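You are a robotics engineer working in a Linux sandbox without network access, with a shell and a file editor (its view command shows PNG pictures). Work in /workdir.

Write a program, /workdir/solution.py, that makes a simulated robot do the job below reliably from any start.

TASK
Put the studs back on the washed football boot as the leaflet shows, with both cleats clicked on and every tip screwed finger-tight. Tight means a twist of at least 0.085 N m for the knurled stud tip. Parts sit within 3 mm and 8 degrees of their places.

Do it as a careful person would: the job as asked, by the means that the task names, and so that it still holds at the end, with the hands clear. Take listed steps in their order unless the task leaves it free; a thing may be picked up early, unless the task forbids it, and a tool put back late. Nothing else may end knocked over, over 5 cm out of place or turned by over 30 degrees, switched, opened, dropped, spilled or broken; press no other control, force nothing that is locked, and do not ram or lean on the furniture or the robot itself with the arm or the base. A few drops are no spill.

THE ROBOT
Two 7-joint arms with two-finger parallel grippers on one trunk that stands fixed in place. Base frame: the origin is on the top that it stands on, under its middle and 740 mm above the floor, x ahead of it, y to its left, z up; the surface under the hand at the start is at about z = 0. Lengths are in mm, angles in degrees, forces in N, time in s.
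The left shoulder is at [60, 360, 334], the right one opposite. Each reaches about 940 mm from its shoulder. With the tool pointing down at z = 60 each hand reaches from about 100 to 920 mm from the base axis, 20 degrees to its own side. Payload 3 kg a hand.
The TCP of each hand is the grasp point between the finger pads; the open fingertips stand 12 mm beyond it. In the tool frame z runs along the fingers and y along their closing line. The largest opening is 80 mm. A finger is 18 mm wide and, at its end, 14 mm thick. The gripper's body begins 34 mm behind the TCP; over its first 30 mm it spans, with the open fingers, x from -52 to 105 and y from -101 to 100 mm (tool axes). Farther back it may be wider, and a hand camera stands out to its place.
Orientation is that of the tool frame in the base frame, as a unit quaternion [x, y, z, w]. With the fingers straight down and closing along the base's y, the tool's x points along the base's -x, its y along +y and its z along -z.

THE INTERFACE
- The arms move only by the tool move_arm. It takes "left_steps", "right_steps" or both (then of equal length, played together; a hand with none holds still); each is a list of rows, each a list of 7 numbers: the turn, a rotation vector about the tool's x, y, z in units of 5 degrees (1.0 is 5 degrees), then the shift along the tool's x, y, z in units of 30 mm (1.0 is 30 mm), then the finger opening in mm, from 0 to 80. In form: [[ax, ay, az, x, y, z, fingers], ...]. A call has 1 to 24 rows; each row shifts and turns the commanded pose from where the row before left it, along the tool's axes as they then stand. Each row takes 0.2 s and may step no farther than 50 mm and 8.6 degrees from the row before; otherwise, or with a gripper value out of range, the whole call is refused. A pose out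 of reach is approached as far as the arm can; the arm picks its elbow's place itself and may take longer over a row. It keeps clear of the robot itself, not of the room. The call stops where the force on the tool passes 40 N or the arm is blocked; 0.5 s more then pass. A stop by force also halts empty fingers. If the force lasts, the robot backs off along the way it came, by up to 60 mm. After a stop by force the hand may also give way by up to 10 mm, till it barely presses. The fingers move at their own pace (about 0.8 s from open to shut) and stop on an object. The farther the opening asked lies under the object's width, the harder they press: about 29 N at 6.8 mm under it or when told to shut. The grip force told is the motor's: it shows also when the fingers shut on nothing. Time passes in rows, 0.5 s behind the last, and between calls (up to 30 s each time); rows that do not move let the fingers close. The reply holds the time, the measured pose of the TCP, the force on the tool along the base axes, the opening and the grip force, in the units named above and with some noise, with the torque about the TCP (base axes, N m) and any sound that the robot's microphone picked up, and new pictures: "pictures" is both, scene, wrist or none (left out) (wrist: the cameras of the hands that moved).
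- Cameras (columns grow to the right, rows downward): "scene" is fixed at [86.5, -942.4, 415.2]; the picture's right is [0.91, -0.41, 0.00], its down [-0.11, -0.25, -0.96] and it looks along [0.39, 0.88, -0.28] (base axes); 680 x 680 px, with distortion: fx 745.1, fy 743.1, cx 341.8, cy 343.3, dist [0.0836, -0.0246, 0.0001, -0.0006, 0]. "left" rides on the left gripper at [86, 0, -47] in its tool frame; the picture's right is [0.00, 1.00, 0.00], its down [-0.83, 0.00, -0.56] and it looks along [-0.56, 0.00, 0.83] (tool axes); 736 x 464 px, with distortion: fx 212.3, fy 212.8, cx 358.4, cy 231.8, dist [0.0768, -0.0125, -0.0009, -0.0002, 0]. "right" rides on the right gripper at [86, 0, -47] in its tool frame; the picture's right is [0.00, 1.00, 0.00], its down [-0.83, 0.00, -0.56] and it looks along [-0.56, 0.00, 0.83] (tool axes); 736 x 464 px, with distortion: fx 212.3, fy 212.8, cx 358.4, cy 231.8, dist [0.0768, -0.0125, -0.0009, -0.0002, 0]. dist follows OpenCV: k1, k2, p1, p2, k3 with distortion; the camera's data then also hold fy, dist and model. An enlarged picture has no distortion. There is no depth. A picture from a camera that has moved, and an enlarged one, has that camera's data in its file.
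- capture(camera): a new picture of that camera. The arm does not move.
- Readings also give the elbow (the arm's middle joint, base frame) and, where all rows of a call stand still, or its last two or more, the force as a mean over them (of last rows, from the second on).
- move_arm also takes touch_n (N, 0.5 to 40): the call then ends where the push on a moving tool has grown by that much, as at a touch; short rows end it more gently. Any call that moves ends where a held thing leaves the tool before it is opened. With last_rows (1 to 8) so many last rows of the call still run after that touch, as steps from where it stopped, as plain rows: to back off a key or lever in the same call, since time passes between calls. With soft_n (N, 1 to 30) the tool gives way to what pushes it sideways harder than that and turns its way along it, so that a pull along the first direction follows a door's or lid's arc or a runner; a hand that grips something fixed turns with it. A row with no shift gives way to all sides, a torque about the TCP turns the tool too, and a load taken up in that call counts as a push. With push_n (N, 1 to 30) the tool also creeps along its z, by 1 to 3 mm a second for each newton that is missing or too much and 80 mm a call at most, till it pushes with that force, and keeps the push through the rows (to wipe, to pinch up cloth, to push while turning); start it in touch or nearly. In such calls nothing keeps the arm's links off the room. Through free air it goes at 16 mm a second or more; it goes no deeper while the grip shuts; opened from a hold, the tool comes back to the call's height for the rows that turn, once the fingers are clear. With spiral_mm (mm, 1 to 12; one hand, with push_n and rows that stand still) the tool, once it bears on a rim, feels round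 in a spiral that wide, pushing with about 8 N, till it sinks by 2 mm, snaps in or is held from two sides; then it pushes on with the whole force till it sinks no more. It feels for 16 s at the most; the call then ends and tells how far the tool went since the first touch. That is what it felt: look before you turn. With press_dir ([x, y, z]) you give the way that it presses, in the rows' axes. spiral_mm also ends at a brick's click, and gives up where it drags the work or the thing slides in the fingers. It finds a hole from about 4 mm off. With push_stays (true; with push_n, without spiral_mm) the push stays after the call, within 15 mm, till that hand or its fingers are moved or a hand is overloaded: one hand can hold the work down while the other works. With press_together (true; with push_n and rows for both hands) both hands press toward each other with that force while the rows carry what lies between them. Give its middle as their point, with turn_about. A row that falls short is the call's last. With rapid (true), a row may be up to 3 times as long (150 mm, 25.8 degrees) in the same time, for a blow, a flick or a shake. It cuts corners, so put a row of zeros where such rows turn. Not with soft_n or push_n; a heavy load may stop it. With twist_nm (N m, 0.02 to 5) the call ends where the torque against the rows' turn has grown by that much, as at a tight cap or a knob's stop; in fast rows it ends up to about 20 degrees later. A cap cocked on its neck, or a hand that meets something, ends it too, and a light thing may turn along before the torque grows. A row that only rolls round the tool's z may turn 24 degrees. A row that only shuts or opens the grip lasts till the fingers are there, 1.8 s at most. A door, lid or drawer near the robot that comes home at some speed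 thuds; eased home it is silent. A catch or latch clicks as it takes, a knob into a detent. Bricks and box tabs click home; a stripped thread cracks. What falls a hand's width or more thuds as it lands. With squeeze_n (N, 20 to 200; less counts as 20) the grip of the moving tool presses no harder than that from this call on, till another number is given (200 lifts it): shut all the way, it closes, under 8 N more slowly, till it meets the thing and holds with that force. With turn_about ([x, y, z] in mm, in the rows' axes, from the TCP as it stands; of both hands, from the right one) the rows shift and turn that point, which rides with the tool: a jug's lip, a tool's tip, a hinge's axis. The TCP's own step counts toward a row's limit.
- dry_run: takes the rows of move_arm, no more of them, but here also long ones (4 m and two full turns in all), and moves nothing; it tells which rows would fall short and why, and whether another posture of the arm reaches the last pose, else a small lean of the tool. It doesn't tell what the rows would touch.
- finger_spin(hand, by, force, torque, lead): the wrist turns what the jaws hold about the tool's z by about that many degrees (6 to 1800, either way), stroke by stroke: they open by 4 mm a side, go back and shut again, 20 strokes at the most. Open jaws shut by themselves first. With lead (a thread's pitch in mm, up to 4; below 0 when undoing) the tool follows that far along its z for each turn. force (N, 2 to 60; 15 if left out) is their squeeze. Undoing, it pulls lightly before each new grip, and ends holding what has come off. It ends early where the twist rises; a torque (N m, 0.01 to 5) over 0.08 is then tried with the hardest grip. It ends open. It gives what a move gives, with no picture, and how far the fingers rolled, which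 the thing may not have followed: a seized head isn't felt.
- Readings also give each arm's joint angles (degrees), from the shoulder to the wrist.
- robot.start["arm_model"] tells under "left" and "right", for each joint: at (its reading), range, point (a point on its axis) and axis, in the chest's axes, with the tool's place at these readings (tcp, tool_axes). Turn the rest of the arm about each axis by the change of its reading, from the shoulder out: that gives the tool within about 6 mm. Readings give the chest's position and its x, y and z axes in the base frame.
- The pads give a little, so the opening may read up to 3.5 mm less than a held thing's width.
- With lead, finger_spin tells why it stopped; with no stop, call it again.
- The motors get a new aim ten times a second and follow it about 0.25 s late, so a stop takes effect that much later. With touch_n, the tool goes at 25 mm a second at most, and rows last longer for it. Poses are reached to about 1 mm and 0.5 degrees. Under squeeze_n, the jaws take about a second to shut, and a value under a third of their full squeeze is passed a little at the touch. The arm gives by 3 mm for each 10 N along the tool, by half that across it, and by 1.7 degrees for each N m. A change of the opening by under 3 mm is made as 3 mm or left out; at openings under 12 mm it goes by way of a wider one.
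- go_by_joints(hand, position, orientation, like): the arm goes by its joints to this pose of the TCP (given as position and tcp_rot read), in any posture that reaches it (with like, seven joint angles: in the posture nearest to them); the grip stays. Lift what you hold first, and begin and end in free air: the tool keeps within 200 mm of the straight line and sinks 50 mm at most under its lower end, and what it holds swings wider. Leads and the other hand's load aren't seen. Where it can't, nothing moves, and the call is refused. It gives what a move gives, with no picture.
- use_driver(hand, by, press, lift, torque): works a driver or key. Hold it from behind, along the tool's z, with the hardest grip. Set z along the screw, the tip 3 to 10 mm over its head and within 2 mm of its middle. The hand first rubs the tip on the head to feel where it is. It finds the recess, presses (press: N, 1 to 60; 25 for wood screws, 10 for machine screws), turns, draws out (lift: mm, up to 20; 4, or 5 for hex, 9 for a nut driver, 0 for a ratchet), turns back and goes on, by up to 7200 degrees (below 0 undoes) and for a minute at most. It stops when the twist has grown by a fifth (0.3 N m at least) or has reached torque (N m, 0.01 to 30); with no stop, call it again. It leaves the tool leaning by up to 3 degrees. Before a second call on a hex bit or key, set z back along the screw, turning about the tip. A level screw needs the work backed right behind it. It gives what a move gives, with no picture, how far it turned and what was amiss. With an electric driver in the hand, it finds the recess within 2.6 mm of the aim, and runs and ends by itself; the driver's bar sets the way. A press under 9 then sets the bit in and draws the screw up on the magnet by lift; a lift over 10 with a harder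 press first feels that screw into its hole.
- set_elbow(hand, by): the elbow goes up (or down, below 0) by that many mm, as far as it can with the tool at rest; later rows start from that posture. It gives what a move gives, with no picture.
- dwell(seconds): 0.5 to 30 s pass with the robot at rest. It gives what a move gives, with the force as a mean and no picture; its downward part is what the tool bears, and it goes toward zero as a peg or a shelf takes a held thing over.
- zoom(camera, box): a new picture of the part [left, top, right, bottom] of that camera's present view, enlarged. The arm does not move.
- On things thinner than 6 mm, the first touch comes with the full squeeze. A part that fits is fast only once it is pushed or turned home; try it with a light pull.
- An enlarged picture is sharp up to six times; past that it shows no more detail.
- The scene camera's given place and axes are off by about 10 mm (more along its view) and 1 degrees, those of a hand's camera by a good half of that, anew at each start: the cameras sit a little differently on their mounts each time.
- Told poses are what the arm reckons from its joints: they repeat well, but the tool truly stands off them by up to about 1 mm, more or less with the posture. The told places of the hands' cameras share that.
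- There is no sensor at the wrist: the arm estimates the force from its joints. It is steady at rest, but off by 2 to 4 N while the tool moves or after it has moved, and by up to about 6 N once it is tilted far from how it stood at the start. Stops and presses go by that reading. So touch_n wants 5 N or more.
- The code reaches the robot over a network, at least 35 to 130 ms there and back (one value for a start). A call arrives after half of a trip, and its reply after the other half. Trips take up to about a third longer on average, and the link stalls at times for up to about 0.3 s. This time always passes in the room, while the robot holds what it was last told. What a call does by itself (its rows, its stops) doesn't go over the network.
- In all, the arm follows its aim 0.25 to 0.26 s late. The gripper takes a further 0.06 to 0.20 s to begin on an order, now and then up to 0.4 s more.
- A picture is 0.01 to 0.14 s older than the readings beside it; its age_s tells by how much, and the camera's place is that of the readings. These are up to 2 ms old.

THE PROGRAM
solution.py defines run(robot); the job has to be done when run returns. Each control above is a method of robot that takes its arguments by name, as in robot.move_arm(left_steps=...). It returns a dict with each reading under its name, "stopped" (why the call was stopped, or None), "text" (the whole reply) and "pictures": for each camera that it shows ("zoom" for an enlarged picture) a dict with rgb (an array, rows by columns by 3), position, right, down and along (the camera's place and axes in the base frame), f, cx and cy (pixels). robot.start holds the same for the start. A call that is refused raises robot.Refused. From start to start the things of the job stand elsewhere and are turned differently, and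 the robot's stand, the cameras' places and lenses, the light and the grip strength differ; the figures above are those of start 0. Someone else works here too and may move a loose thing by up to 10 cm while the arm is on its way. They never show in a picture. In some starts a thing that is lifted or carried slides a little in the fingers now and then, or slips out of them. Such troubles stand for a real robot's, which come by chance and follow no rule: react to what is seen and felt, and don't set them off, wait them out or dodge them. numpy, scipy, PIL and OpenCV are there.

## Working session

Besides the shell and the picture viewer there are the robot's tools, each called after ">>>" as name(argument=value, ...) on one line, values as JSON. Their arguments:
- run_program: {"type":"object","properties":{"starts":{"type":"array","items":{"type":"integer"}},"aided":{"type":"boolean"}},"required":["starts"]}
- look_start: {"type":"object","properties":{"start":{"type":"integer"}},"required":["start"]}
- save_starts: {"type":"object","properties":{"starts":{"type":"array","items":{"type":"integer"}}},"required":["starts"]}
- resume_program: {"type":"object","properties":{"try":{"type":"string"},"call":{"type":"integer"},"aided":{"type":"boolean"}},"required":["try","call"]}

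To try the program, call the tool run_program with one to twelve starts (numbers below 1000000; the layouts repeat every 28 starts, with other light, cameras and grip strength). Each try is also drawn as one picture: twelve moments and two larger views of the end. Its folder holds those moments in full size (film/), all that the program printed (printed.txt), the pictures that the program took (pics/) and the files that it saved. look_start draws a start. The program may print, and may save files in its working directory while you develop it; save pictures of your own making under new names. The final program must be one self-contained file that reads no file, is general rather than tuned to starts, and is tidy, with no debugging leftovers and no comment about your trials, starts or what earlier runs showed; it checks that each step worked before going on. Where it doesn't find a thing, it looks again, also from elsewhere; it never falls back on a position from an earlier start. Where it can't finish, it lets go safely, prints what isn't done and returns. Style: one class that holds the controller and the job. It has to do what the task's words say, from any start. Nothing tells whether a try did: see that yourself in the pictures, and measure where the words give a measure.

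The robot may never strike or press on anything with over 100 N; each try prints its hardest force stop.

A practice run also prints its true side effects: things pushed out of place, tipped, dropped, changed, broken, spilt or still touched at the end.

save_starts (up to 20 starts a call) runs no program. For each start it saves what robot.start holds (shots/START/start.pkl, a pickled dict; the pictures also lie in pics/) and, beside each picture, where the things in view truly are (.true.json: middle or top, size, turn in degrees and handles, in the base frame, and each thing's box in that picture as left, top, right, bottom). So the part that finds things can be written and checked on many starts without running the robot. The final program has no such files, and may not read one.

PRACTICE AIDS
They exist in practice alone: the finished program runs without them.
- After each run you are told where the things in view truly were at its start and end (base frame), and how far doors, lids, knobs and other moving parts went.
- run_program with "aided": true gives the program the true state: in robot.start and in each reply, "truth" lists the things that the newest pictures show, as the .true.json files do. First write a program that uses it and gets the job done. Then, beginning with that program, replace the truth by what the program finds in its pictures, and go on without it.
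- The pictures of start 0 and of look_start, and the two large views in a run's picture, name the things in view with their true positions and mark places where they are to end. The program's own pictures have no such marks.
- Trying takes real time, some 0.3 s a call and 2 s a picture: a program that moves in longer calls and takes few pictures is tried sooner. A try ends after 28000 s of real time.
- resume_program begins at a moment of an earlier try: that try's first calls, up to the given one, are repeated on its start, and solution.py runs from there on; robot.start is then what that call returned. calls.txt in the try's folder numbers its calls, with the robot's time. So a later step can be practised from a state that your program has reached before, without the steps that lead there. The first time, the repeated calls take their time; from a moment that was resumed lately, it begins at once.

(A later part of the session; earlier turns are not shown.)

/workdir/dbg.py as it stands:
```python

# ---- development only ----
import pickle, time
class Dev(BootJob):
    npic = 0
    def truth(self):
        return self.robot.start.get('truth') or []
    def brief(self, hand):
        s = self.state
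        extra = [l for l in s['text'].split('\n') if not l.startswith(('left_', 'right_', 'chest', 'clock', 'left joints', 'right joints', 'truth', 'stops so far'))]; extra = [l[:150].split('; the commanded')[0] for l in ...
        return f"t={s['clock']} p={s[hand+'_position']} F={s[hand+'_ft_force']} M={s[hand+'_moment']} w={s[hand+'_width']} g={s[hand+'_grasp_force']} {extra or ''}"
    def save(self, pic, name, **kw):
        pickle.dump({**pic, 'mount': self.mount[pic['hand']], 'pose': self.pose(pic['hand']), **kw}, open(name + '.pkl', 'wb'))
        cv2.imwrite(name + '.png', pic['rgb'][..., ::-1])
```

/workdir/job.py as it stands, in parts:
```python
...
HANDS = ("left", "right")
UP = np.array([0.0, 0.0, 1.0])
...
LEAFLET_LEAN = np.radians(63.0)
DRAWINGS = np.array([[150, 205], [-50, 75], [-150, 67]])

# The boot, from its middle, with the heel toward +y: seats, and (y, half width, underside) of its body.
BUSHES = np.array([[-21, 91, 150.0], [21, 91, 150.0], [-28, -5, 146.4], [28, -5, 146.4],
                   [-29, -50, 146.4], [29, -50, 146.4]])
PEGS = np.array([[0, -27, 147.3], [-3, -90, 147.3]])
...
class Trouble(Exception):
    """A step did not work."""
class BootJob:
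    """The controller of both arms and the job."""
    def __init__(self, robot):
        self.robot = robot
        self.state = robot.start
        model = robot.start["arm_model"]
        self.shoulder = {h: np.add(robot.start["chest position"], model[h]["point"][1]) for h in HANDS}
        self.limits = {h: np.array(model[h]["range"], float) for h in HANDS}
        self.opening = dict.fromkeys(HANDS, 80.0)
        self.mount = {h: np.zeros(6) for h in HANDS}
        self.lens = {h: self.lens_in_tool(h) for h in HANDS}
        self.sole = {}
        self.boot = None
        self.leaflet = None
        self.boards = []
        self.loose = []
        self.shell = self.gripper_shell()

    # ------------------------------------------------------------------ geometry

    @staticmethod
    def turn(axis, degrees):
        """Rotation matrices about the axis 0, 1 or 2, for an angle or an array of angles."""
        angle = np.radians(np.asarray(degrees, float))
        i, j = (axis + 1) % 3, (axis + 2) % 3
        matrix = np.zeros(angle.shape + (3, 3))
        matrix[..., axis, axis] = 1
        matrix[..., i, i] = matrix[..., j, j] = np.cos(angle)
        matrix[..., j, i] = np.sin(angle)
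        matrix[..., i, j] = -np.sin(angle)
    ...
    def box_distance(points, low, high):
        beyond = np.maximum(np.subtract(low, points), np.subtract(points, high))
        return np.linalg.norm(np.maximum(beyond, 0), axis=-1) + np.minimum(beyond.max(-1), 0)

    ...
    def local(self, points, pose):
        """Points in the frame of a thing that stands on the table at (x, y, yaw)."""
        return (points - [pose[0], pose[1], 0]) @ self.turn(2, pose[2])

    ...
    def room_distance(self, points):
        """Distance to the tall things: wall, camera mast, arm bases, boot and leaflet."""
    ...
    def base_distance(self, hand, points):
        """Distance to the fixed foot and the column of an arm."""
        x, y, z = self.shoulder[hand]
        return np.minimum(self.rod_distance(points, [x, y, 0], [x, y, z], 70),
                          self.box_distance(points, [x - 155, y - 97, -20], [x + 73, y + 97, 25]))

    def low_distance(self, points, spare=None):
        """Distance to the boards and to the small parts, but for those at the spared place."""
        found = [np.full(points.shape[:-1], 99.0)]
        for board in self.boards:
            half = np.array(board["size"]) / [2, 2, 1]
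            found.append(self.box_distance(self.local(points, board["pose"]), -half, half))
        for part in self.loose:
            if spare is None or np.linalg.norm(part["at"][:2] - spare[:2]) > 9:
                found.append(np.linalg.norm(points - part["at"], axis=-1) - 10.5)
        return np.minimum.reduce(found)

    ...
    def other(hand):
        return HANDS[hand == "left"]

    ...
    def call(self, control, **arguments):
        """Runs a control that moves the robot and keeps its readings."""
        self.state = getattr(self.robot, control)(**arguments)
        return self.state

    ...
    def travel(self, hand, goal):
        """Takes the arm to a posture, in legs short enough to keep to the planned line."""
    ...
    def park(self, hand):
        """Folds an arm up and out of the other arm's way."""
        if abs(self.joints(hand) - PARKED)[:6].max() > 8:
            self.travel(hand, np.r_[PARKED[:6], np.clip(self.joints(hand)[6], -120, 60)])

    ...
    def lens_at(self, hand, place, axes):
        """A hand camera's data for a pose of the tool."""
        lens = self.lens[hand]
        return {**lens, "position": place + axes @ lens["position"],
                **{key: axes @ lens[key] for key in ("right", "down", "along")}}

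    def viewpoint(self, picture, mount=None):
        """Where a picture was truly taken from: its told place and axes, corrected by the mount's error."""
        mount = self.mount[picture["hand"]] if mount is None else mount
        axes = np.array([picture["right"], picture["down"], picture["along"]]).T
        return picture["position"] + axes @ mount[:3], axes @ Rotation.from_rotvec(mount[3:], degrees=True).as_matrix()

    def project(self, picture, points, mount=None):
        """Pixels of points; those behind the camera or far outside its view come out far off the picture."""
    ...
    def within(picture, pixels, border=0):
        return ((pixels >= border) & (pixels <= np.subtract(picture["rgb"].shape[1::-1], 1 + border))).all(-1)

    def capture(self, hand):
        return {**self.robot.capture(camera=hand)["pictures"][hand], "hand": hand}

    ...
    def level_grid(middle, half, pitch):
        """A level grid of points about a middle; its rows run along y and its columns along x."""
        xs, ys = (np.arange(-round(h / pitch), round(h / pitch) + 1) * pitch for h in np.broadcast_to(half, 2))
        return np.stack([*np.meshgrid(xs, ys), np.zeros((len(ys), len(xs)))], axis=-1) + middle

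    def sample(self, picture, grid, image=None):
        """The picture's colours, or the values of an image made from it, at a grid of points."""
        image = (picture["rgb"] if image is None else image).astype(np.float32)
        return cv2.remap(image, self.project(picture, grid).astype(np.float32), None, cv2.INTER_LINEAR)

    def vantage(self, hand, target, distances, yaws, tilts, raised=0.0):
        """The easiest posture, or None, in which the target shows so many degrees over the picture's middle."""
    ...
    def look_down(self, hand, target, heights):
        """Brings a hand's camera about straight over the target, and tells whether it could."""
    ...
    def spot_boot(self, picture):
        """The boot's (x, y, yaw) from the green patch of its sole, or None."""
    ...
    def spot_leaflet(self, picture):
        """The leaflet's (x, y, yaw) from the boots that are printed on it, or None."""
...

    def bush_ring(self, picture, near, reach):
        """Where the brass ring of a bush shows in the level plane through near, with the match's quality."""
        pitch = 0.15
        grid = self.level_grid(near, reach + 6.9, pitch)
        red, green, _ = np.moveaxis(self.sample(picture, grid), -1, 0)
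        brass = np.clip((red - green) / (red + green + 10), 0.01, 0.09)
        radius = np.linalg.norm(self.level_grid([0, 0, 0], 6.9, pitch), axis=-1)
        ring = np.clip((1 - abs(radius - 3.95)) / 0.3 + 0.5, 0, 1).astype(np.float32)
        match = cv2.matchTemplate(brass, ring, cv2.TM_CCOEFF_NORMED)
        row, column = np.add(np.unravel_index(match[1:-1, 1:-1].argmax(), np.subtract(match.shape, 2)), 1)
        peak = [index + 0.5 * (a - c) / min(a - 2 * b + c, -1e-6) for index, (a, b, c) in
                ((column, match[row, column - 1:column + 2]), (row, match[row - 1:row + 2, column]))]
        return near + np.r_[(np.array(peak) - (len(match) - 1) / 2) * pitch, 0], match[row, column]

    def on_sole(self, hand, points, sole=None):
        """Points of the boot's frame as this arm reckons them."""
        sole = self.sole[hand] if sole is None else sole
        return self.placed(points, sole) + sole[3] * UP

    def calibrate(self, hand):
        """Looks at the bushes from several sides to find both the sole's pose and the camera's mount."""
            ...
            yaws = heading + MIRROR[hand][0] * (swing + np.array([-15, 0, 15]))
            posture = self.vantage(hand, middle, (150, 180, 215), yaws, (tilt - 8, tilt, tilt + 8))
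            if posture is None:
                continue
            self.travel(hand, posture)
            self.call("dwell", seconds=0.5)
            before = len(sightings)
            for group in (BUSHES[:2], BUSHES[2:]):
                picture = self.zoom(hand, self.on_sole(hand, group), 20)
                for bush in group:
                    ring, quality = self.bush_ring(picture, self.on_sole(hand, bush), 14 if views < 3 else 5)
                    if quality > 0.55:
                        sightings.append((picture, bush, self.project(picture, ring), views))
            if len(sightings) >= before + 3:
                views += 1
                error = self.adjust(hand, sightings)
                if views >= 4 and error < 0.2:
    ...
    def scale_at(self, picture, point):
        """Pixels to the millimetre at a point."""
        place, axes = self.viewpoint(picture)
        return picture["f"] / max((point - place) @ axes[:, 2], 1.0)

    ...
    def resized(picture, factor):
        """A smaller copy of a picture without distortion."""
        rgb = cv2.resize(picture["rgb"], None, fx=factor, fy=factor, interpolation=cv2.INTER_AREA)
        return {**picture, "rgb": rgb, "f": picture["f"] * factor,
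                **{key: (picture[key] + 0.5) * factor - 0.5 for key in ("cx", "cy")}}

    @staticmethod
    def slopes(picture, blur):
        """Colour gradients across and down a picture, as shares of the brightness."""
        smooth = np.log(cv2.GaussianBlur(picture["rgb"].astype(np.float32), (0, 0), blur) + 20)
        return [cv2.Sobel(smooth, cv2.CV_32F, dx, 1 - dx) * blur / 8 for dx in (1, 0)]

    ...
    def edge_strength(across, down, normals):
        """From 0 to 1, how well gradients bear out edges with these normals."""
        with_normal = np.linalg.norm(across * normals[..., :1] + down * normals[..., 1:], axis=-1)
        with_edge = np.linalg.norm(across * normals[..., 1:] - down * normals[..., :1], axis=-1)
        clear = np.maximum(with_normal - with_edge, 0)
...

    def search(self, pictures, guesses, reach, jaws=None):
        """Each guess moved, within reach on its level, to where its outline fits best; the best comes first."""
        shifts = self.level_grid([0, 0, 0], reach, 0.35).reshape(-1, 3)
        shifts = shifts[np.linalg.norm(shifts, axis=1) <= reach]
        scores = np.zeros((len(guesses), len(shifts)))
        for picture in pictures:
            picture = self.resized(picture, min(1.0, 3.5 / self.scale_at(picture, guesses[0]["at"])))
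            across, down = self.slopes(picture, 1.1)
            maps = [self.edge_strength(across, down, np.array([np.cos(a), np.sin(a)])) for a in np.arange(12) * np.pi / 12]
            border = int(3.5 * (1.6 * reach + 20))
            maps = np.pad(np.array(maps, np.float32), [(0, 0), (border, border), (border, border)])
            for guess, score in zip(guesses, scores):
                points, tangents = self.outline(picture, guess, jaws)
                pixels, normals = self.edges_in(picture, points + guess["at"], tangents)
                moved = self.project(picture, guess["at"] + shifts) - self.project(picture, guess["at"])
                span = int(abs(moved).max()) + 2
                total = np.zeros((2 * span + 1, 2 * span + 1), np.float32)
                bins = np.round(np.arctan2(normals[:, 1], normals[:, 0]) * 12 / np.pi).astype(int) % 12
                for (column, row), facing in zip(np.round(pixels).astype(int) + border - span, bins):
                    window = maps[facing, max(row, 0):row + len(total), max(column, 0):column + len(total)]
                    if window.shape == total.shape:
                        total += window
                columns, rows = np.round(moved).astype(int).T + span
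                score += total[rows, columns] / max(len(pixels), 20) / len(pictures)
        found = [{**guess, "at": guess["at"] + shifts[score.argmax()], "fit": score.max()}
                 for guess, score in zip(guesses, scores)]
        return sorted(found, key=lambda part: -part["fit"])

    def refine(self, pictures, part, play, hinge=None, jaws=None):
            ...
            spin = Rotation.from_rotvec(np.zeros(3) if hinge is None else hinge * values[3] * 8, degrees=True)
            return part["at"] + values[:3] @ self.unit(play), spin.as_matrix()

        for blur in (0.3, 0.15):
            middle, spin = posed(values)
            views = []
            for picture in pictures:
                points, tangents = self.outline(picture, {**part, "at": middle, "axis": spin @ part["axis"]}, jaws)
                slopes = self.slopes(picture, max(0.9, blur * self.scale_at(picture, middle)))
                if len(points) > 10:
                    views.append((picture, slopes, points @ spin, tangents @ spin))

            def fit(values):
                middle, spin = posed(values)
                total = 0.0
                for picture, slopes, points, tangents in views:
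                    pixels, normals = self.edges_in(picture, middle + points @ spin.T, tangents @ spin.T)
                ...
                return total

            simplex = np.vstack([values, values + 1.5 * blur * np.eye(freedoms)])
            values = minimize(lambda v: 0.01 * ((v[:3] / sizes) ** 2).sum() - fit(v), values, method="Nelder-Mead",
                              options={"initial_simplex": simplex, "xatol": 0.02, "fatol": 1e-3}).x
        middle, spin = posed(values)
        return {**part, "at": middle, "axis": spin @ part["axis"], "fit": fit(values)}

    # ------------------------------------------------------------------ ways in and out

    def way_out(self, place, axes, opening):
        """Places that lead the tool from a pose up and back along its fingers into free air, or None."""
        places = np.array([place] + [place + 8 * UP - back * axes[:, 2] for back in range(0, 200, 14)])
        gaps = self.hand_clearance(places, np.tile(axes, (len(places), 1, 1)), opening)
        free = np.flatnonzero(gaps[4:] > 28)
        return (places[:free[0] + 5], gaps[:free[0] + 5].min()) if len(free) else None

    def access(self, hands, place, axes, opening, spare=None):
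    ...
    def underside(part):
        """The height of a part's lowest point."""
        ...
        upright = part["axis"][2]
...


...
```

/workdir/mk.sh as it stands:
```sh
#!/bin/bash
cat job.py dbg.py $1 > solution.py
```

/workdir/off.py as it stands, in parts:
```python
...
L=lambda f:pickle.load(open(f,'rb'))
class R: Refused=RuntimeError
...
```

View /workdir/v/a.png

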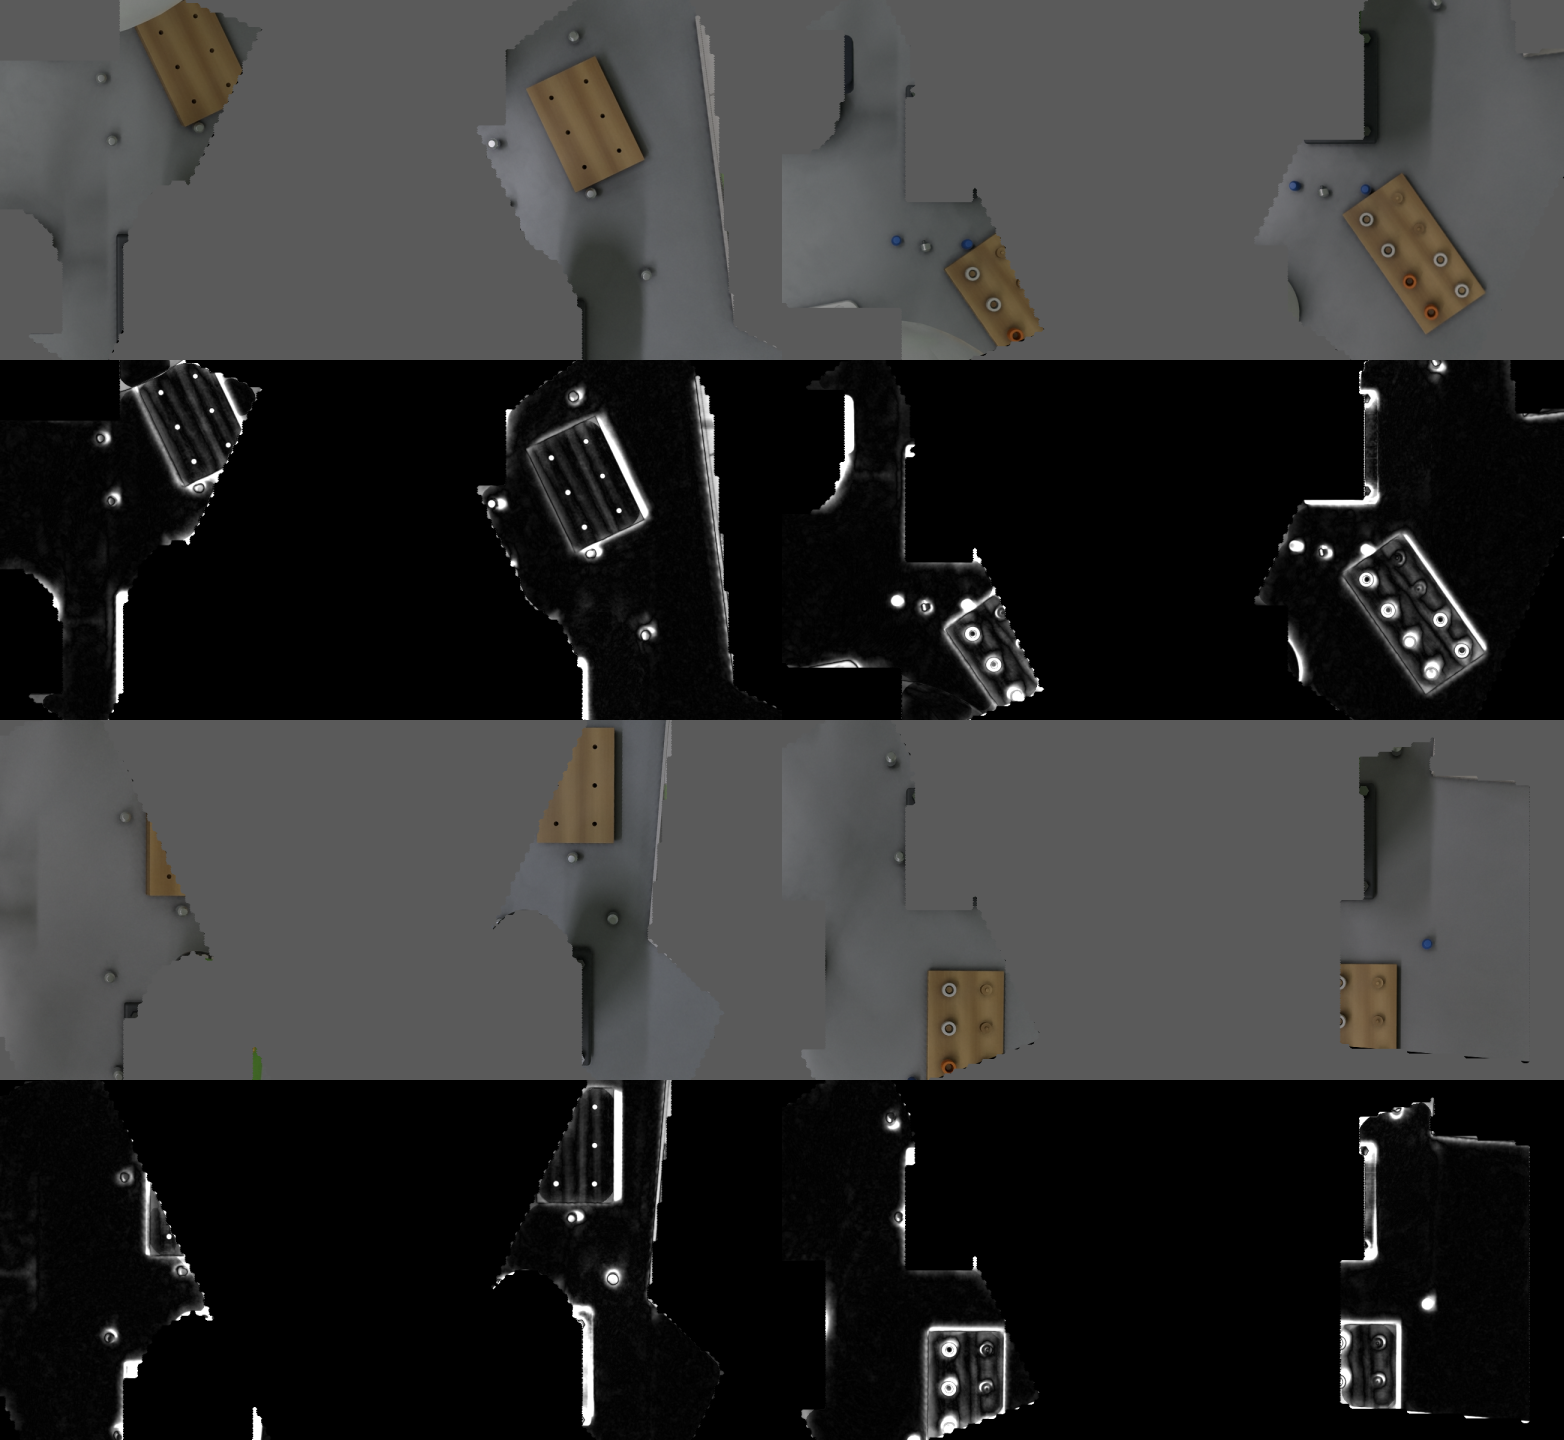

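```bash
cd /workdir && python - <<'E'
s=open('job.py').read()
s=s.replace('''DRAWINGS = np.array([[150, 205], [-50, 75], [-150, 67]])
''','''DRAWINGS = np.array([[150, 205], [-50, 75], [-150, 67]])

# The wooden boards: length, width and height, and the level that parts stand on.
BOARDS = {"peg board": (200, 100, 12, 16), "block": (150, 100, 18, 18)}
''')
s=s.replace("        self.boards = []\n","        self.boards = {}\n")
s=s.replace("        self.sole = {}\n","        self.tint = {h: np.ones(3, np.float32) for h in HANDS}\n        self.sole = {}\n",1)
s=s.replace('''        for board in self.boards:
            half = np.array(board["size"]) / [2, 2, 1]
            found.append(self.box_distance(self.local(points, board["pose"]), -half, half))
''','''        for name, pose in self.boards.items():
            half = np.divide(BOARDS[name][:3], [2, 2, 1])
            found.append(self.box_distance(self.local(points, pose), -half, half))
''')
old=s[s.index("    def capture(self, hand):"):s.index("    @staticmethod\n    def level_grid")]
new='''    def photograph(self, hand, box=None):
        """A picture of a hand's camera, or of a box in its view, without the camera's colour cast."""
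        reply = self.robot.capture(camera=hand) if box is None else self.robot.zoom(camera=hand, box=box)
        picture, = reply["pictures"].values()
        return {**picture, "rgb": picture["rgb"] / self.tint[hand], "hand": hand, "arms": {h: self.joints(h) for h in HANDS}}

    def zoom(self, hand, points, margin):
        """An enlarged picture that shows the points with a margin around them."""
        lens = self.lens_at(hand, *self.pose(hand))
        corners = np.reshape(points, (-1, 1, 3)) + margin * np.vstack([np.eye(3), -np.eye(3)])
        pixels = self.project(lens, corners.reshape(-1, 3))
        full = np.array(lens["rgb"].shape[1::-1], float)
        size = full * np.clip((np.ptp(pixels, axis=0) / full).max(), 1 / 6, 1)
        corner = np.clip((pixels.min(0) + pixels.max(0) - size) / 2, 0, full - size)
        return self.photograph(hand, np.r_[corner, corner + size].astype(int).tolist())

    def in_sight(self, picture, points):
        """Which points lie in the picture and are hidden neither by the room nor by the arms."""
        shown = self.within(picture, self.project(picture, points), 2)
        ends = points[shown]
        sight = self.viewpoint(picture)[0] - ends
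        rays = ends[:, None] + sight[:, None] * np.linspace(0, 0.9, 45)[:, None] ** 1.5
        gaps = [self.room_distance(rays).min(1), *(self.base_distance(h, rays).min(1) for h in HANDS)]
        for hand, joints in picture["arms"].items():
            balls, radii = (self.arm_balls if hand == picture["hand"] else self.all_balls)(hand, joints)
            offsets = balls - ends[:, None]
            shares = np.clip(np.einsum("nki,ni->nk", offsets, sight) / (sight ** 2).sum(1, keepdims=True), 0, 0.9)
            gaps.append((np.linalg.norm(offsets - shares[..., None] * sight[:, None], axis=-1) - radii).min(1))
        shown[shown] = np.minimum.reduce(gaps) > 0
        return shown

    def sight_map(self, picture, grid):
        """Which points of a fine grid are in sight."""
        coarse = self.in_sight(picture, grid[3::6, 3::6]).astype(np.uint8)
        return cv2.resize(coarse, grid.shape[1::-1], interpolation=cv2.INTER_NEAREST) > 0

'''
s=s.replace(old,new)
old=s[s.index("    @staticmethod\n    def resized("):s.index("    @staticmethod\n    def slopes(")]
new='''    def cut_out(self, picture, point, radius, scale):
        """The part of an enlarged picture around a point, at no more than so many pixels to the millimetre."""
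        factor = min(1.0, scale / self.scale_at(picture, point))
        rgb = cv2.resize(picture["rgb"], None, fx=factor, fy=factor, interpolation=cv2.INTER_AREA)
        half = int(1.3 * radius * factor * self.scale_at(picture, point)) + 1
        left, top = np.round(factor * self.project(picture, point)) - half
        rgb = cv2.warpAffine(rgb, np.array([[1, 0, -left], [0, 1, -top]]), (2 * half, 2 * half), borderMode=cv2.BORDER_REPLICATE)
        return {**picture, "rgb": rgb, "f": picture["f"] * factor,
                "cx": (picture["cx"] + 0.5) * factor - 0.5 - left, "cy": (picture["cy"] + 0.5) * factor - 0.5 - top}

'''
s=s.replace(old,new)
s=s.replace('''    def slopes(picture, blur):
        """Colour gradients across and down a picture, as shares of the brightness."""
        smooth = np.log(cv2.GaussianBlur(picture["rgb"].astype(np.float32), (0, 0), blur) + 20)''','''    def slopes(rgb, blur):
        """Colour gradients across and down a picture, as shares of the brightness."""
        smooth = np.log(cv2.GaussianBlur(rgb.astype(np.float32), (0, 0), blur) + 20)''')
s=s.replace('''            picture = self.resized(picture, min(1.0, 3.5 / self.scale_at(picture, guesses[0]["at"])))
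            across, down = self.slopes(picture, 1.1)
            maps = [self.edge_strength(across, down, np.array([np.cos(a), np.sin(a)])) for a in np.arange(12) * np.pi / 12]
            border = int(3.5 * (1.6 * reach + 20))
''','''            picture = self.cut_out(picture, guesses[0]["at"], reach + 16, 3.5)
            across, down = self.slopes(picture["rgb"], 1.1)
            maps = [self.edge_strength(across, down, np.array([np.cos(a), np.sin(a)])) for a in np.arange(12) * np.pi / 12]
            border = 20
''')
s=s.replace("slopes = self.slopes(picture, max(","slopes = self.slopes(picture[\"rgb\"], max(")
new='''    # ------------------------------------------------------------------ the survey of the table

    def table_grid(self, level, pitch):
        return self.level_grid([self.boot[0] / 2 + 210, self.boot[1], level], (self.boot[0] / 2 + 190, 590), pitch)

    @staticmethod
    def hues(rgb):
        """Masks of the blue, the orange, the wooden and the colourless pixels."""
        red, green, blue = np.moveaxis(np.log(rgb + 6), -1, 0)
        return {"cleat": blue - red > 0.55, "orange": red - green > 0.5,
                "wood": (red - blue > 0.3) & (red - green > 0.06), "grey": abs(red - blue) < 0.25}

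    def find_boards(self, pictures):
        """Notes the poses of the boards that the pictures show in full."""
        grid = self.table_grid(0, 1.0)
        sights = [self.sight_map(picture, grid + 15 * UP) for picture in pictures]
        for name, (length, width, height, _) in BOARDS.items():
            votes = sum(shown & self.hues(self.sample(picture, grid))["wood"] & self.hues(self.sample(picture, grid + height * UP))["wood"]
                        for picture, shown in zip(pictures, sights))
            wood = cv2.morphologyEx((votes > 0.5 * sum(sights)).astype(np.uint8), cv2.MORPH_OPEN, np.ones((5, 5)))
            for contour in cv2.findContours(wood, cv2.RETR_EXTERNAL, cv2.CHAIN_APPROX_NONE)[0]:
                middle, size, turned = cv2.minAreaRect(contour)
                if abs(max(size) - length) < 12 and abs(min(size) - width) < 12:
                    self.boards[name] = np.r_[grid[0, 0, :2] + middle, turned + 90 * (size[0] < size[1])]

    def ground(self, point):
        """The level that a part at this place stands on."""
        for name, pose in self.boards.items():
            if (abs(self.local(point, pose)[:2]) < np.divide(BOARDS[name][:2], 2)).all():
                return BOARDS[name][3]
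        return 0.0

    def round_spots(self, picture):
        """Places where the picture has edges all around, as a small part has."""
        pitch = 0.8
        grid = self.table_grid(12, pitch)
        shown = self.sight_map(picture, grid)
        if not shown.any():
            return []
        left, top, width, height = cv2.boundingRect(shown.astype(np.uint8))
        grid, shown = (whole[max(top - 15, 0):top + height + 15, max(left - 15, 0):left + width + 15] for whole in (grid, shown))
        across, down = self.slopes(self.sample(picture, grid), 1.1)
        sides = []
        for normal in np.exp(2j * np.pi * np.arange(12) / 12):
            spoke = np.zeros((27, 27), np.uint8)
            for step in np.arange(4.5, 10, 0.4) * normal / pitch:
                spoke[13 + round(step.imag), 13 + round(step.real)] = 1
            sides.append(cv2.dilate(self.edge_strength(across, down, np.array([normal.real, normal.imag])), spoke))
        roundness = cv2.GaussianBlur(np.sort(sides, axis=0)[1:7].mean(0), (0, 0), 2)
        return grid[shown & (roundness > 0.12) & (roundness == cv2.dilate(roundness, np.ones((21, 21))))]

    def stances(self, kind, spot):
        """The ways in which a part can rest at a spot: upright first, then upside down and lying."""
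        axes = [UP] + ([] if kind in ("white", "orange") else [-UP]) + list(self.turn(2, range(0, 360, 20))[:, :, 0])
        parts = [{"kind": kind, "at": np.r_[spot[:2], 0.0], "axis": axis} for axis in axes]
        return [{**part, "at": part["at"] + (self.ground(spot) - self.underside(part)) * UP} for part in parts]

    def identify(self, picture, spot):
        """The part that fits best at a spot, going by colour and outline, or None."""
        disc = self.level_grid(spot, 9, 0.6)
        inside = np.linalg.norm(disc - spot, axis=-1) < 9
        shares = {name: mask[inside].mean() for name, mask in self.hues(self.sample(picture, disc)).items()}
        kinds = [kind for kind in ("cleat", "orange") if shares[kind] > 0.2] or ["tip", "white"] * int(shares["grey"] > 0.25)
        guesses = [part for kind in kinds for part in self.stances(kind, spot)]
        return self.search([picture], guesses, 7)[0] if guesses else None

    # ------------------------------------------------------------------ ways in and out
'''
s=s.replace("    # ------------------------------------------------------------------ ways in and out\n",new)
open('job.py','w').write(s)
E
cat > t5.py <<'E'
from off import *
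import sys
def load(s):
    d=L(f'runs/021_start{s}/survey.pkl'); r=R(); r.start=d['start']; j=BootJob(r)
    b=[t for t in d['truth'] if t['name']=='football boot'][0]; j.boot=np.r_[b['centre'][:2],0.]; j.leaflet=d['leaflet']
    pics=[]
    for k,p,st in d['views']:
        p['arms']={h:np.array(st[h+'_joint angles']) for h in HANDS}
        if k!='tile':
            g=j.table_grid(0,4); m=np.median(j.sample(p,g)[j.in_sight(p,g+UP*10)],0); j.tint[p['hand']]=(m/m.mean()).astype('f4')
        else: pics.append({**p,'rgb':p['rgb']/j.tint[p['hand']]})
    return j,d,pics
if __name__=='__main__':
  for s in (0,6,26,10):
    j,d,pics=load(s); t0=time.time(); j.find_boards(pics); print(s,j.tint,j.boards,[(t['centre'],t['yaw']) for t in d['truth'] if 'peg' in t['name'] or 'block' in t['name']],round(time.time()-t0,1))
    T=[t for t in d['truth'] if t['size'][0]<30]; hits=[[] for t in T]; false=[]
    for p in pics:
        for spot in j.round_spots(p):
            f=j.identify(p,spot)
            if f is None: continue
            e=[np.linalg.norm(f['at'][:2]-t['centre'][:2]) for t in T]
            lab=f"{f['kind'][0]}{'UDL'[0 if f['axis'][2]>.9 else 1 if f['axis'][2]<-.9 else 2]}{f['fit']:.2f}"
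            if min(e)<22: hits[np.argmin(e)].append(lab)
            else: false.append((lab,*f['at'][:2].round().tolist()))
    for t,h in zip(T,hits): print('  ',t['name'][:6],t['tilt'],*h)
    print('  false',false,round(time.time()-t0,1))
E
python t5.py
```

```text
0 {'left': array([1.01, 1.03, 0.96], dtype=float32), 'right': array([1.02, 1.03, 0.95], dtype=float32)} {'peg board': array([251.47, 214.16,  91.17]), 'block': array([ 378.01, -278.34,   75.07])} [([379.0, -274.0, 9.0], -105.0), ([254.0, 222.0, 10.0], -89.0)] 2.5
   orange 0 oU0.72 oU0.72 oL0.59
   orange 0 oU0.73 oU0.71 oU0.68
   white  0 wU0.83 wU0.83 wU0.78
   white  0 wU0.81 wU0.80 wU0.75
   white  0 wU0.57 wU0.80 wU0.77
   white  0 wU0.81 wU0.82 wU0.81
   blue c 0 cD0.70 cD0.73
   blue c 0 cD0.73 cD0.72
   knurle 0 wL0.48 tU0.48
   knurle 0 tU0.52 wL0.71 wL0.65 wL0.48
   knurle 180 wL0.12 tD0.75 tD0.75
   knurle 0 wL0.48 tU0.53 tU0.59
   knurle 0 tU0.53 wL0.43 tU0.35 wL0.29
   knurle 0 tU0.62 tU0.65
  false [('wL0.09', 273.0, -369.0), ('wL0.37', 133.0, -357.0), ('wL0.45', 246.0, -68.0), ('wL0.12', 64.0, -22.0), ('wL0.52', 240.0, 3.0), ('wL0.06', 68.0, -613.0), ('wL0.09', 381.0, -473.0), ('wL0.40', 554.0, -410.0), ('wL0.63', 414.0, -351.0), ('wL0.44', 326.0, -347.0), ('wL0.36', 310.0, -328.0), ('wL0.46', 544.0, -275.0), ('wL0.47', 543.0, -261.0), ('wL0.49', 542.0, -243.0), ('wL0.61', 445.0, -233.0), ('wL0.19', 453.0, -217.0), ('wL0.31', 408.0, -203.0), ('wL0.31', 383.0, -196.0), ('wL0.32', 359.0, -188.0), ('wL0.10', 365.0, -163.0), ('wL0.13', 386.0, -159.0), ('wL0.59', 236.0, -131.0), ('wL0.65', 229.0, -127.0), ('wL0.71', 215.0, -114.0), ('wL0.42', 319.0, -102.0), ('wL0.42', 187.0, -66.0), ('wL0.32', 421.0, -31.0), ('tL0.25', 354.0, 17.0), ('tL0.04', 430.0, 167.0), ('wL0.33', 651.0, -533.0), ('wL0.40',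 567.0, -503.0), ('wL0.43', 554.0, -408.0), ('wL0.43', 552.0, -391.0), ('wL0.19', 540.0, -376.0), ('wL0.43', 551.0, -370.0), ('wL0.65', 414.0, -351.0), ('wL0.42', 550.0, -353.0), ('wL0.42', 311.0, -325.0), ('wL0.40', 546.0, -301.0), ('wL0.39', 544.0, -283.0), ('tD0.07', 155.0, -254.0), ('wL0.09', 185.0, -236.0), ('wL0.34', 387.0, -198.0), ('wL0.23', 339.0, -177.0), ('wL0.12', 355.0, -163.0), ('wL0.18', 344.0, -159.0), ('wL0.44', 321.0, -132.0), ('wL0.42', 327.0, -127.0), ('wL0.11', 361.0, -104.0), ('wL0.11', 378.0, -96.0), ('wL0.35', 419.0, -80.0), ('wL0.06', 182.0, -239.0), ('wL0.21', 32.0, -94.0), ('tL0.40', 251.0, -81.0), ('tU0.49', 249.0, -74.0), ('wL0.29', 113.0, 14.0), ('wL0.41', 238.0, 38.0), ('wL0.35', 332.0, 79.0), ('wL0.06', 413.0, 240.0), ('wL0.09', 175.0, -3.0), ('wL0.22', 115.0, 46.0), ('wL0.28', 227.0, 110.0), ('wL0.42', 36.0, 263.0), ('wL0.35', 303.0, 259.0), ('wL0.21', 418.0, -188.0), ('wL0.16', 393.0, -182.0), ('wL0.16', 358.0, -185.0), ('wL0.23', 328.0, -185.0), ('wL0.08', 134.0, -159.0), ('wL0.24', 166.0, -105.0), ('tU0.67', 324.0, -78.0), ('wL0.36', 299.0, 71.0), ('wL0.59', 309.0, 124.0), ('wL0.55', 306.0, 207.0), ('wL0.07', 412.0, 454.0), ('wL0.05', 465.0, 33.0), ('wL0.57', 309.0, 124.0), ('tL0.15', 200.0, 140.0), ('tL0.07', 166.0, 152.0), ('wL0.15', 195.0, 160.0), ('wL0.08', 171.0, 180.0), ('wL0.26', 200.0, 219.0), ('wL0.53', 303.0, 304.0), ('wL0.26', 236.0, 319.0)] 14.4
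6 {'left': array([1., 1., 1.], dtype=float32), 'right': array([0.98, 1.02, 1.  ], dtype=float32)} {'peg board': array([386.5,  -3. ,  90. ]), 'block': array([ 276. , -447.5,   90. ])} [([383.0, -8.0, 10.0], -89.0), ([270.0, -450.0, 9.0], -90.0)] 2.3
   orange 0 oU0.73 oU0.73
   orange 0 oU0.75 oU0.74
   white  0 wU0.82 wU0.83
   white  0 wU0.81 wL0.78
   white  0 wU0.79 wU0.80
   white  0 wU0.81 wU0.79
   blue c 0 cD0.78 cD0.75
   blue c 0 wL0.32 cD0.76 cD0.74
   knurle 0 wL0.23 tU0.68 wL0.25 tU0.67
   knurle 0 tU0.56
   knurle 0 tL0.13 tU0.72 tL0.28 tU0.68 wL0.13
   knurle 0 tU0.61 tL0.28 tU0.59
   knurle 0 wL0.13 tU0.56
   knurle 0 tU0.66 tL0.25 tL0.21 tU0.70
  false [('wL0.09', 143.0, -637.0), ('wL0.46', 231.0, -456.0), ('tL0.25', 133.0, -404.0), ('wL0.61', 136.0, -384.0), ('wL0.65', 139.0, -371.0), ('wL0.32', 263.0, -366.0), ('wL0.21', 272.0, -337.0), ('wL0.22', 368.0, -136.0), ('wL0.36', 301.0, -533.0), ('wL0.18', 216.0, -494.0), ('wL0.34', 338.0, -467.0), ('wL0.34', 338.0, -458.0), ('wL0.24', 206.0, -462.0), ('wL0.09', 362.0, -414.0), ('wL0.35', 338.0, -417.0), ('wL0.44', 132.0, -398.0), ('wL0.44', 231.0, -383.0), ('wL0.63', 139.0, -372.0), ('wL0.40', 238.0, -370.0), ('wL0.22', 220.0, -370.0), ('tL0.19', 148.0, -343.0), ('wL0.56', 136.0, -333.0), ('wL0.38', 475.0, -525.0), ('wL0.68', 326.0, -510.0), ('wL0.68', 326.0, -498.0), ('wL0.44', 468.0, -461.0), ('wL0.58', 337.0, -446.0), ('wL0.61', 242.0, -446.0), ('wL0.64', 242.0, -394.0), ('wL0.68', 327.0, -382.0), ('wL0.38', 255.0, -365.0), ('wL0.44', 296.0, -363.0), ('wL0.40', 308.0, -362.0), ('tL0.28', 280.0, -359.0), ('wL0.17', 260.0, -340.0), ('wL0.21', 259.0, -316.0), ('wL0.54', 441.0, -282.0), ('wL0.49', 459.0, -273.0), ('wL0.41', 286.0, -221.0), ('tL0.20', 307.0, -190.0), ('wL0.37', 293.0, -187.0), ('tL0.22', 352.0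, -173.0), ('wL0.49', 295.0, -160.0), ('wL0.51', 295.0, -131.0), ('wL0.40', 302.0, -124.0), ('wL0.19', 318.0, -117.0), ('wL0.15', 337.0, -114.0), ('wL0.25', 369.0, -106.0), ('wL0.24', 394.0, -106.0), ('wL0.55', 397.0, -98.0), ('wL0.08', 497.0, -71.0), ('wL0.40', 495.0, -626.0), ('wL0.39', 490.0, -602.0), ('wL0.30', 253.0, -529.0), ('wL0.28', 308.0, -529.0), ('wL0.34', 326.0, -524.0), ('wL0.71', 327.0, -506.0), ('wL0.45', 453.0, -411.0), ('wL0.56', 243.0, -390.0), ('wL0.09', 356.0, -390.0), ('wL0.71', 327.0, -380.0), ('wL0.22', 374.0, -269.0), ('tU0.49', 206.0, -216.0), ('wL0.37', 295.0, -90.0), ('wL0.20', 283.0, -59.0), ('wL0.62', 68.0, -22.0), ('wL0.61', 69.0, 22.0), ('wL0.10', 134.0, 267.0), ('wL0.09', 92.0, -72.0), ('wL0.18', 131.0, -55.0), ('wL0.65', 69.0, -18.0), ('wL0.61', 69.0, 21.0), ('wL0.32', 333.0, 78.0), ('wL0.19', 358.0, -314.0), ('wL0.21', 370.0, -322.0), ('wL0.61', 428.0, -311.0), ('tL0.09', 285.0, -258.0), ('tL0.19', 359.0, -227.0), ('tL0.26', 302.0, -219.0), ('tL0.13', 322.0, -219.0), ('wL0.42', 298.0, -208.0), ('wL0.29', 361.0, -182.0), ('tL0.27', 301.0, -176.0), ('wL0.25', 359.0, -171.0), ('tL0.26', 301.0, -160.0), ('tL0.13', 318.0, -156.0), ('wL0.52', 290.0, -144.0), ('wL0.14', 314.0, -132.0), ('wL0.53', 291.0, -130.0), ('tL0.17', 356.0, -120.0), ('wL0.58', 291.0, -100.0), ('wL0.36', 326.0, -61.0), ('wL0.27', 195.0, -62.0), ('wL0.33', 325.0, -40.0), ('tU0.09', 150.0, 82.0), ('wL0.05', 120.0, 108.0), ('wL0.05', 375.0, 313.0), ('wL0.51', 332.0, -83.0), ('tL0.35', 328.0, -65.0), ('wL0.51', 443.0, -58.0), ('wL0.16', 145.0, 314.0), ('wL0.17', 153.0, 325.0)] 14.1
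26 {'left': array([1., 1., 1.], dtype=float32), 'right': array([0.9 , 1.02, 1.08], dtype=float32)} {'peg board': array([300.84, 275.23,  55.1 ]), 'block': array([ 239.67, -259.15,   64.29])} [([242.0, -265.0, 9.0], -115.0), ([291.0, 276.0, 10.0], -125.0)] 2.2
   orange 0 oU0.74 oU0.76
   orange 0 oU0.67 oU0.78 oU0.78
   white  0 wU0.83 wU0.88 wU0.87
   white  0 wU0.84 wL0.37 wU0.87 wU0.87 wL0.38
   white  0 wU0.85 wU0.84
   white  0 wU0.86 wU0.87
   blue c 0 wL0.32 cD0.75 cU0.70 wL0.60
   blue c 0 cD0.77 cD0.79 cD0.78
   knurle 90 tU0.53 tD0.55
   knurle 0 wL0.37 tU0.69 tL0.20 tU0.77 wL0.65
   knurle 0 tU0.52 tU0.54 tU0.52 tU0.54
   knurle 0 tU0.53 tU0.53 wL0.29 tU0.52
   knurle 0 tU0.62 tU0.51
   knurle 0 tU0.64 tU0.61
  false [('wL0.57', 212.0, -335.0), ('wL0.38', 274.0, -326.0), ('wL0.08', 323.0, -307.0), ('wL0.45', 167.0, -298.0), ('wL0.35', 301.0, -263.0), ('wL0.42', 224.0, -179.0), ('wL0.27', 207.0, -94.0), ('wL0.53', 62.0, 45.0), ('wL0.57', 138.0, 82.0), ('wL0.18', 35.0, 105.0), ('wL0.07', 104.0, 169.0), ('wL0.45', 167.0, -298.0), ('wL0.08', 105.0, -69.0), ('wL0.07', 333.0, -510.0), ('wL0.26', 134.0, -364.0), ('wL0.29', 231.0, -349.0), ('wL0.42', 394.0, -355.0), ('wL0.66', 262.0, -339.0), ('wL0.43', 396.0, -334.0), ('wL0.44', 398.0, -316.0), ('wL0.44', 411.0, -304.0), ('wL0.42', 401.0, -292.0), ('wL0.44', 406.0, -257.0), ('wL0.73', 315.0, -226.0), ('wL0.44', 411.0, -216.0), ('tL0.20', 121.0, -217.0), ('wL0.39', 300.0, -196.0), ('wL0.48', 415.0, -177.0), ('wL0.50', 422.0, -166.0), ('wL0.53', 433.0, -86.0), ('wL0.51', 436.0, -16.0), ('wL0.33', 246.0, 64.0), ('wL0.10', 259.0, 84.0), ('wL0.19', 310.0, 120.0), ('tL0.07', 280.0, 126.0), ('wL0.45', 395.0, -405.0), ('wL0.42', 389.0, -384.0), ('wL0.20', 249.0, -357.0), ('wL0.41', 391.0, -367.0), ('wL0.67', 262.0, -338.0),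 ('wL0.19', 184.0, -329.0), ('wL0.31', 187.0, -327.0), ('wL0.43', 398.0, -317.0), ('wL0.41', 413.0, -304.0), ('wL0.41', 404.0, -269.0), ('wL0.61', 211.0, -247.0), ('wL0.70', 316.0, -226.0), ('wL0.42', 410.0, -223.0), ('wL0.47', 422.0, -169.0), ('wL0.47', 424.0, -159.0), ('wL0.19', 320.0, -113.0), ('wL0.15', 289.0, -100.0), ('wL0.06', 98.0, -174.0), ('wL0.62', 71.0, -84.0), ('wL0.63', 72.0, -35.0), ('tL0.12', 126.0, 12.0), ('wL0.36', 141.0, 286.0), ('wL0.32', 250.0, 324.0), ('wL0.07', 96.0, 63.0), ('wL0.34', 331.0, -31.0), ('tU0.66', 237.0, -10.0), ('wL0.54', 455.0, 4.0), ('wL0.38', 475.0, 2.0), ('wL0.30', 575.0, 4.0), ('wL0.55', 251.0, 56.0), ('wL0.39', 230.0, 59.0), ('wL0.29', 231.0, 70.0), ('wL0.57', 251.0, 84.0), ('tU0.63', 237.0, 113.0), ('wL0.65', 294.0, 177.0), ('wL0.43', 146.0, 365.0), ('wL0.05', 348.0, 500.0), ('wL0.11', 284.0, 95.0), ('wL0.32', 326.0, 106.0), ('wL0.08', 143.0, 407.0), ('wL0.08', 94.0, 511.0)] 13.0
10 {'left': array([1.01, 1.02, 0.96], dtype=float32), 'right': array([1.  , 1.03, 0.97], dtype=float32)} {'peg board': array([326.71, 456.99,  90.47]), 'block': array([ 328., -102.,   90.])} [([320.0, -100.0, 9.0], -90.0), ([320.0, 462.0, 10.0], -90.0)] 2.3
   orange 0 oU0.76 oL0.54
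   orange 0 oU0.69 oU0.77 oL0.62
   white  0 wU0.85 wL0.62 wL0.68 tU0.73
   white  0 wU0.83 wL0.75 tU0.74
   white  0 wL0.56 wU0.82
   white  0 wL0.51 wU0.83
   blue c 0 cL0.69 cD0.78 cD0.54
   blue c 0 cD0.63 cD0.76
   knurle 0 tU0.76 tU0.78 wL0.35 tU0.56
   knurle 0 tU0.55 tU0.55
   knurle 0 tU0.48 tU0.65
   knurle 0 tU0.53 tL0.18 tU0.53 wL0.27 tU0.52 tU0.57
   knurle 0 tU0.60 tU0.49 tU0.67 wL0.19 tU0.66 wL0.20
   knurle 0 tU0.52 wL0.47
  false [('wL0.08', 194.0, -314.0), ('wL0.28', 272.0, -145.0), ('wL0.42', 275.0, -116.0), ('tL0.20', 266.0, -114.0), ('tL0.13', 35.0, -70.0), ('wL0.15', 72.0, -52.0), ('wL0.43', 275.0, -39.0), ('wL0.47', 49.0, -30.0), ('wL0.46', 304.0, -25.0), ('tL0.20', 122.0, -6.0), ('tL0.11', 336.0, 23.0), ('wL0.38', 68.0, 21.0), ('wL0.58', 59.0, 35.0), ('wL0.60', 359.0, 53.0), ('tU0.44', 261.0, 132.0), ('wL0.21', 428.0, 215.0), ('wL0.39', 134.0, -400.0), ('wL0.46', 146.0, -373.0), ('wL0.64', 142.0, -362.0), ('wL0.36', 371.0, -187.0), ('wL0.22', 389.0, -143.0), ('wL0.21', 389.0, -135.0), ('wL0.20', 390.0, -118.0), ('wL0.10', 416.0, -75.0), ('wL0.22', 388.0, -72.0), ('wL0.26', 126.0, -20.0), ('wL0.09', 148.0, 25.0), ('wL0.26', 446.0, -249.0), ('wL0.53', 454.0, -251.0), ('wL0.45', 451.0, -215.0), ('wL0.36', 347.0, -184.0), ('wL0.37', 382.0, -179.0), ('wL0.73', 384.0, -164.0), ('wL0.54', 440.0, -73.0), ('wL0.70', 384.0, -42.0), ('wL0.23', 279.0, -35.0), ('tL0.20', 425.0, -18.0), ('wL0.34', 346.0, -21.0), ('tL0.31', 423.0, 54.0), ('wL0.46', 422.0, 84.0), ('wL0.40', 337.0, 119.0), ('tU0.61', 332.0, 134.0), ('wL0.61', 347.0, 194.0), ('wL0.04', 450.0, 365.0), ('wL0.35', 622.0, -419.0), ('wL0.35', 594.0, -401.0), ('wL0.44', 460.0, -307.0), ('wL0.36', 448.0, -279.0), ('wL0.52', 454.0, -258.0), ('wL0.50', 453.0, -229.0), ('wL0.51', 452.0, -214.0), ('wL0.38', 382.0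, -181.0), ('wL0.51', 448.0, -171.0), ('wL0.73', 385.0, -164.0), ('wL0.23', 270.0, -160.0), ('wL0.50', 444.0, -120.0), ('wL0.23', 269.0, -120.0), ('wL0.10', 213.0, -74.0), ('tU0.10', 186.0, -75.0), ('wL0.10', 185.0, -66.0), ('tL0.07', 166.0, -50.0), ('wL0.70', 380.0, -42.0), ('tD0.07', 186.0, -34.0), ('wL0.35', 343.0, -22.0), ('wL0.31', 382.0, -22.0), ('wL0.39', 425.0, 36.0), ('wL0.12', 407.0, 49.0), ('wL0.19', 386.0, 52.0), ('wL0.48', 424.0, 57.0), ('wL0.42', 325.0, 69.0), ('wL0.50', 424.0, 71.0), ('wL0.30', 391.0, 80.0), ('wL0.16', 386.0, 98.0), ('wL0.42', 426.0, 108.0), ('wL0.34', 422.0, 121.0), ('tL0.16', 449.0, 139.0), ('wL0.05', 194.0, -23.0), ('wL0.48', 135.0, 329.0), ('wL0.60', 363.0, 352.0), ('wL0.33', 381.0, 370.0), ('wL0.05', 422.0, 439.0), ('wL0.38', 380.0, 464.0), ('wL0.05', 152.0, 547.0), ('wL0.08', 197.0, 213.0), ('tL0.15', 133.0, 299.0), ('wL0.34', 133.0, 313.0), ('wL0.49', 135.0, 329.0), ('wL0.51', 139.0, 349.0), ('wL0.09', 432.0, 730.0), ('wL0.44', 426.0, 66.0), ('tU0.61', 333.0, 131.0), ('wL0.40', 330.0, 174.0), ('wL0.51', 346.0, 241.0), ('wL0.79', 381.0, 463.0), ('wL0.07', 546.0, 489.0), ('wL0.08', 552.0, 340.0), ('wL0.47', 305.0, 351.0)] 14.6
numpy/_core/_methods.py:134: RuntimeWarning: overflow encountered in reduce
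  ret = umr_sum(arr, axis, dtype, out, keepdims, where=where)
```

```bash
cd /workdir && python - <<'E'
s=open('job.py').read()
new='''    def get_bearings(self, hand):
        """Finds the camera's colour cast, the boot and the leaflet from high above; then calibrates the camera."""
        for x, y in ((310, -40), (380, -180), (330, 140), (250, -100)):
            if not self.look_down(hand, np.array([x, y, 0.0]), (480, 520)):
                continue
            picture = self.photograph(hand)
            table = self.level_grid([280, 0, 5], (180, 450), 8)
            grey = np.median(self.sample(picture, table)[self.in_sight(picture, table)], axis=0)
            self.tint[hand] *= grey / grey.mean()
            picture["rgb"] /= grey / grey.mean()
            boot = self.spot_boot(picture)
            if self.leaflet is None:
                self.leaflet = self.spot_leaflet(picture)
            if boot is not None and self.leaflet is not None:
                self.boot = boot
                self.calibrate(hand)
                self.boot = self.sole[hand][:3].copy()
                leaflet = self.spot_leaflet(picture)
                self.leaflet = self.leaflet if leaflet is None else leaflet
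                return
        raise Trouble(f"the {hand} camera does not find the boot and the leaflet")

    def bush_ring(self'''
s=s.replace("    def bush_ring(self",new,1)
s=s.replace('''                picture = self.zoom(hand, self.on_sole(hand, group), 20)''','''                picture = self.zoom(hand, self.on_sole(hand, group), 20)''')
new='''    def tiles(self, spot):
        """Enlarged pictures of the table around a spot, by whichever hand can look down on it."""
        for hand in sorted(self.sole, key=lambda h: abs(np.linalg.norm((spot - self.shoulder[h])[:2]) - 480)):
            if self.look_down(hand, spot, (400, 440)):
                return [self.photograph(hand, [left, top, left + 250, top + 157]) for top in (24, 165) for left in (121, 355)]
        return []

    def find_boards(self'''
s=s.replace("    def find_boards(self",new,1)
open('job.py','w').write(s)
E
cat > exp5.py <<'E'
def run(robot):
    np.set_printoptions(suppress=True, precision=1)
    j = Dev(robot); T={}; t0=time.time()
    def note(r):
        for t in r.get('truth') or []: T[(t['name'], tuple(t['centre']))]=t
    note(robot.start)
    for h in ('right','left'):
        j.get_bearings(h); note(j.state)
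    print(j.sole, j.leaflet, round(time.time()-t0))
    tiles=[]
    for dx,dy in ((-100,0),(70,250),(120,0),(70,-250)):
        tiles+=j.tiles(np.r_[j.boot[:2]+[dx,dy],0]); note(robot.capture(camera=tiles[-1]['hand']))
    j.find_boards(tiles); print(j.boards,len(tiles), round(time.time()-t0))
    parts=[t for t in T.values() if t['size'][0]<30]
    chosen=[t for t in parts if t['tilt']]+[[t for t in parts if k in t['name'] and not t['tilt']][i] for k,i in (('tip',0),('tip',1),('cleat',0),('orange',0),('white',0))]
    close=[]
    for t in chosen:
        c=np.array(t['centre'],float)
        h=min(HANDS,key=lambda h: abs(np.linalg.norm((c-j.shoulder[h])[:2])-480)); j.park(j.other(h))
        for yaws,tilts in ((range(0,180,20),(0,)),(range(180,360,20),(-15,0))):
            q=j.vantage(h,c,(135,160,200),yaws,tilts)
            if q is None: continue
            j.travel(h,q); j.call('dwell',seconds=.5); close.append((t,j.zoom(h,c,20)))
    for p in tiles+[c[1] for c in close]: p['rgb']=p['rgb'].astype('f2')
    pickle.dump(dict(tiles=tiles,close=close,truth=list(T.values()),start=robot.start,**{k:getattr(j,k) for k in ('boot','leaflet','sole','mount','tint','boards')}),open('survey.pkl','wb'))
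    print(len(close),round(time.time()-t0))
E
./mk.sh exp5.py
```

```text
(no output)
```

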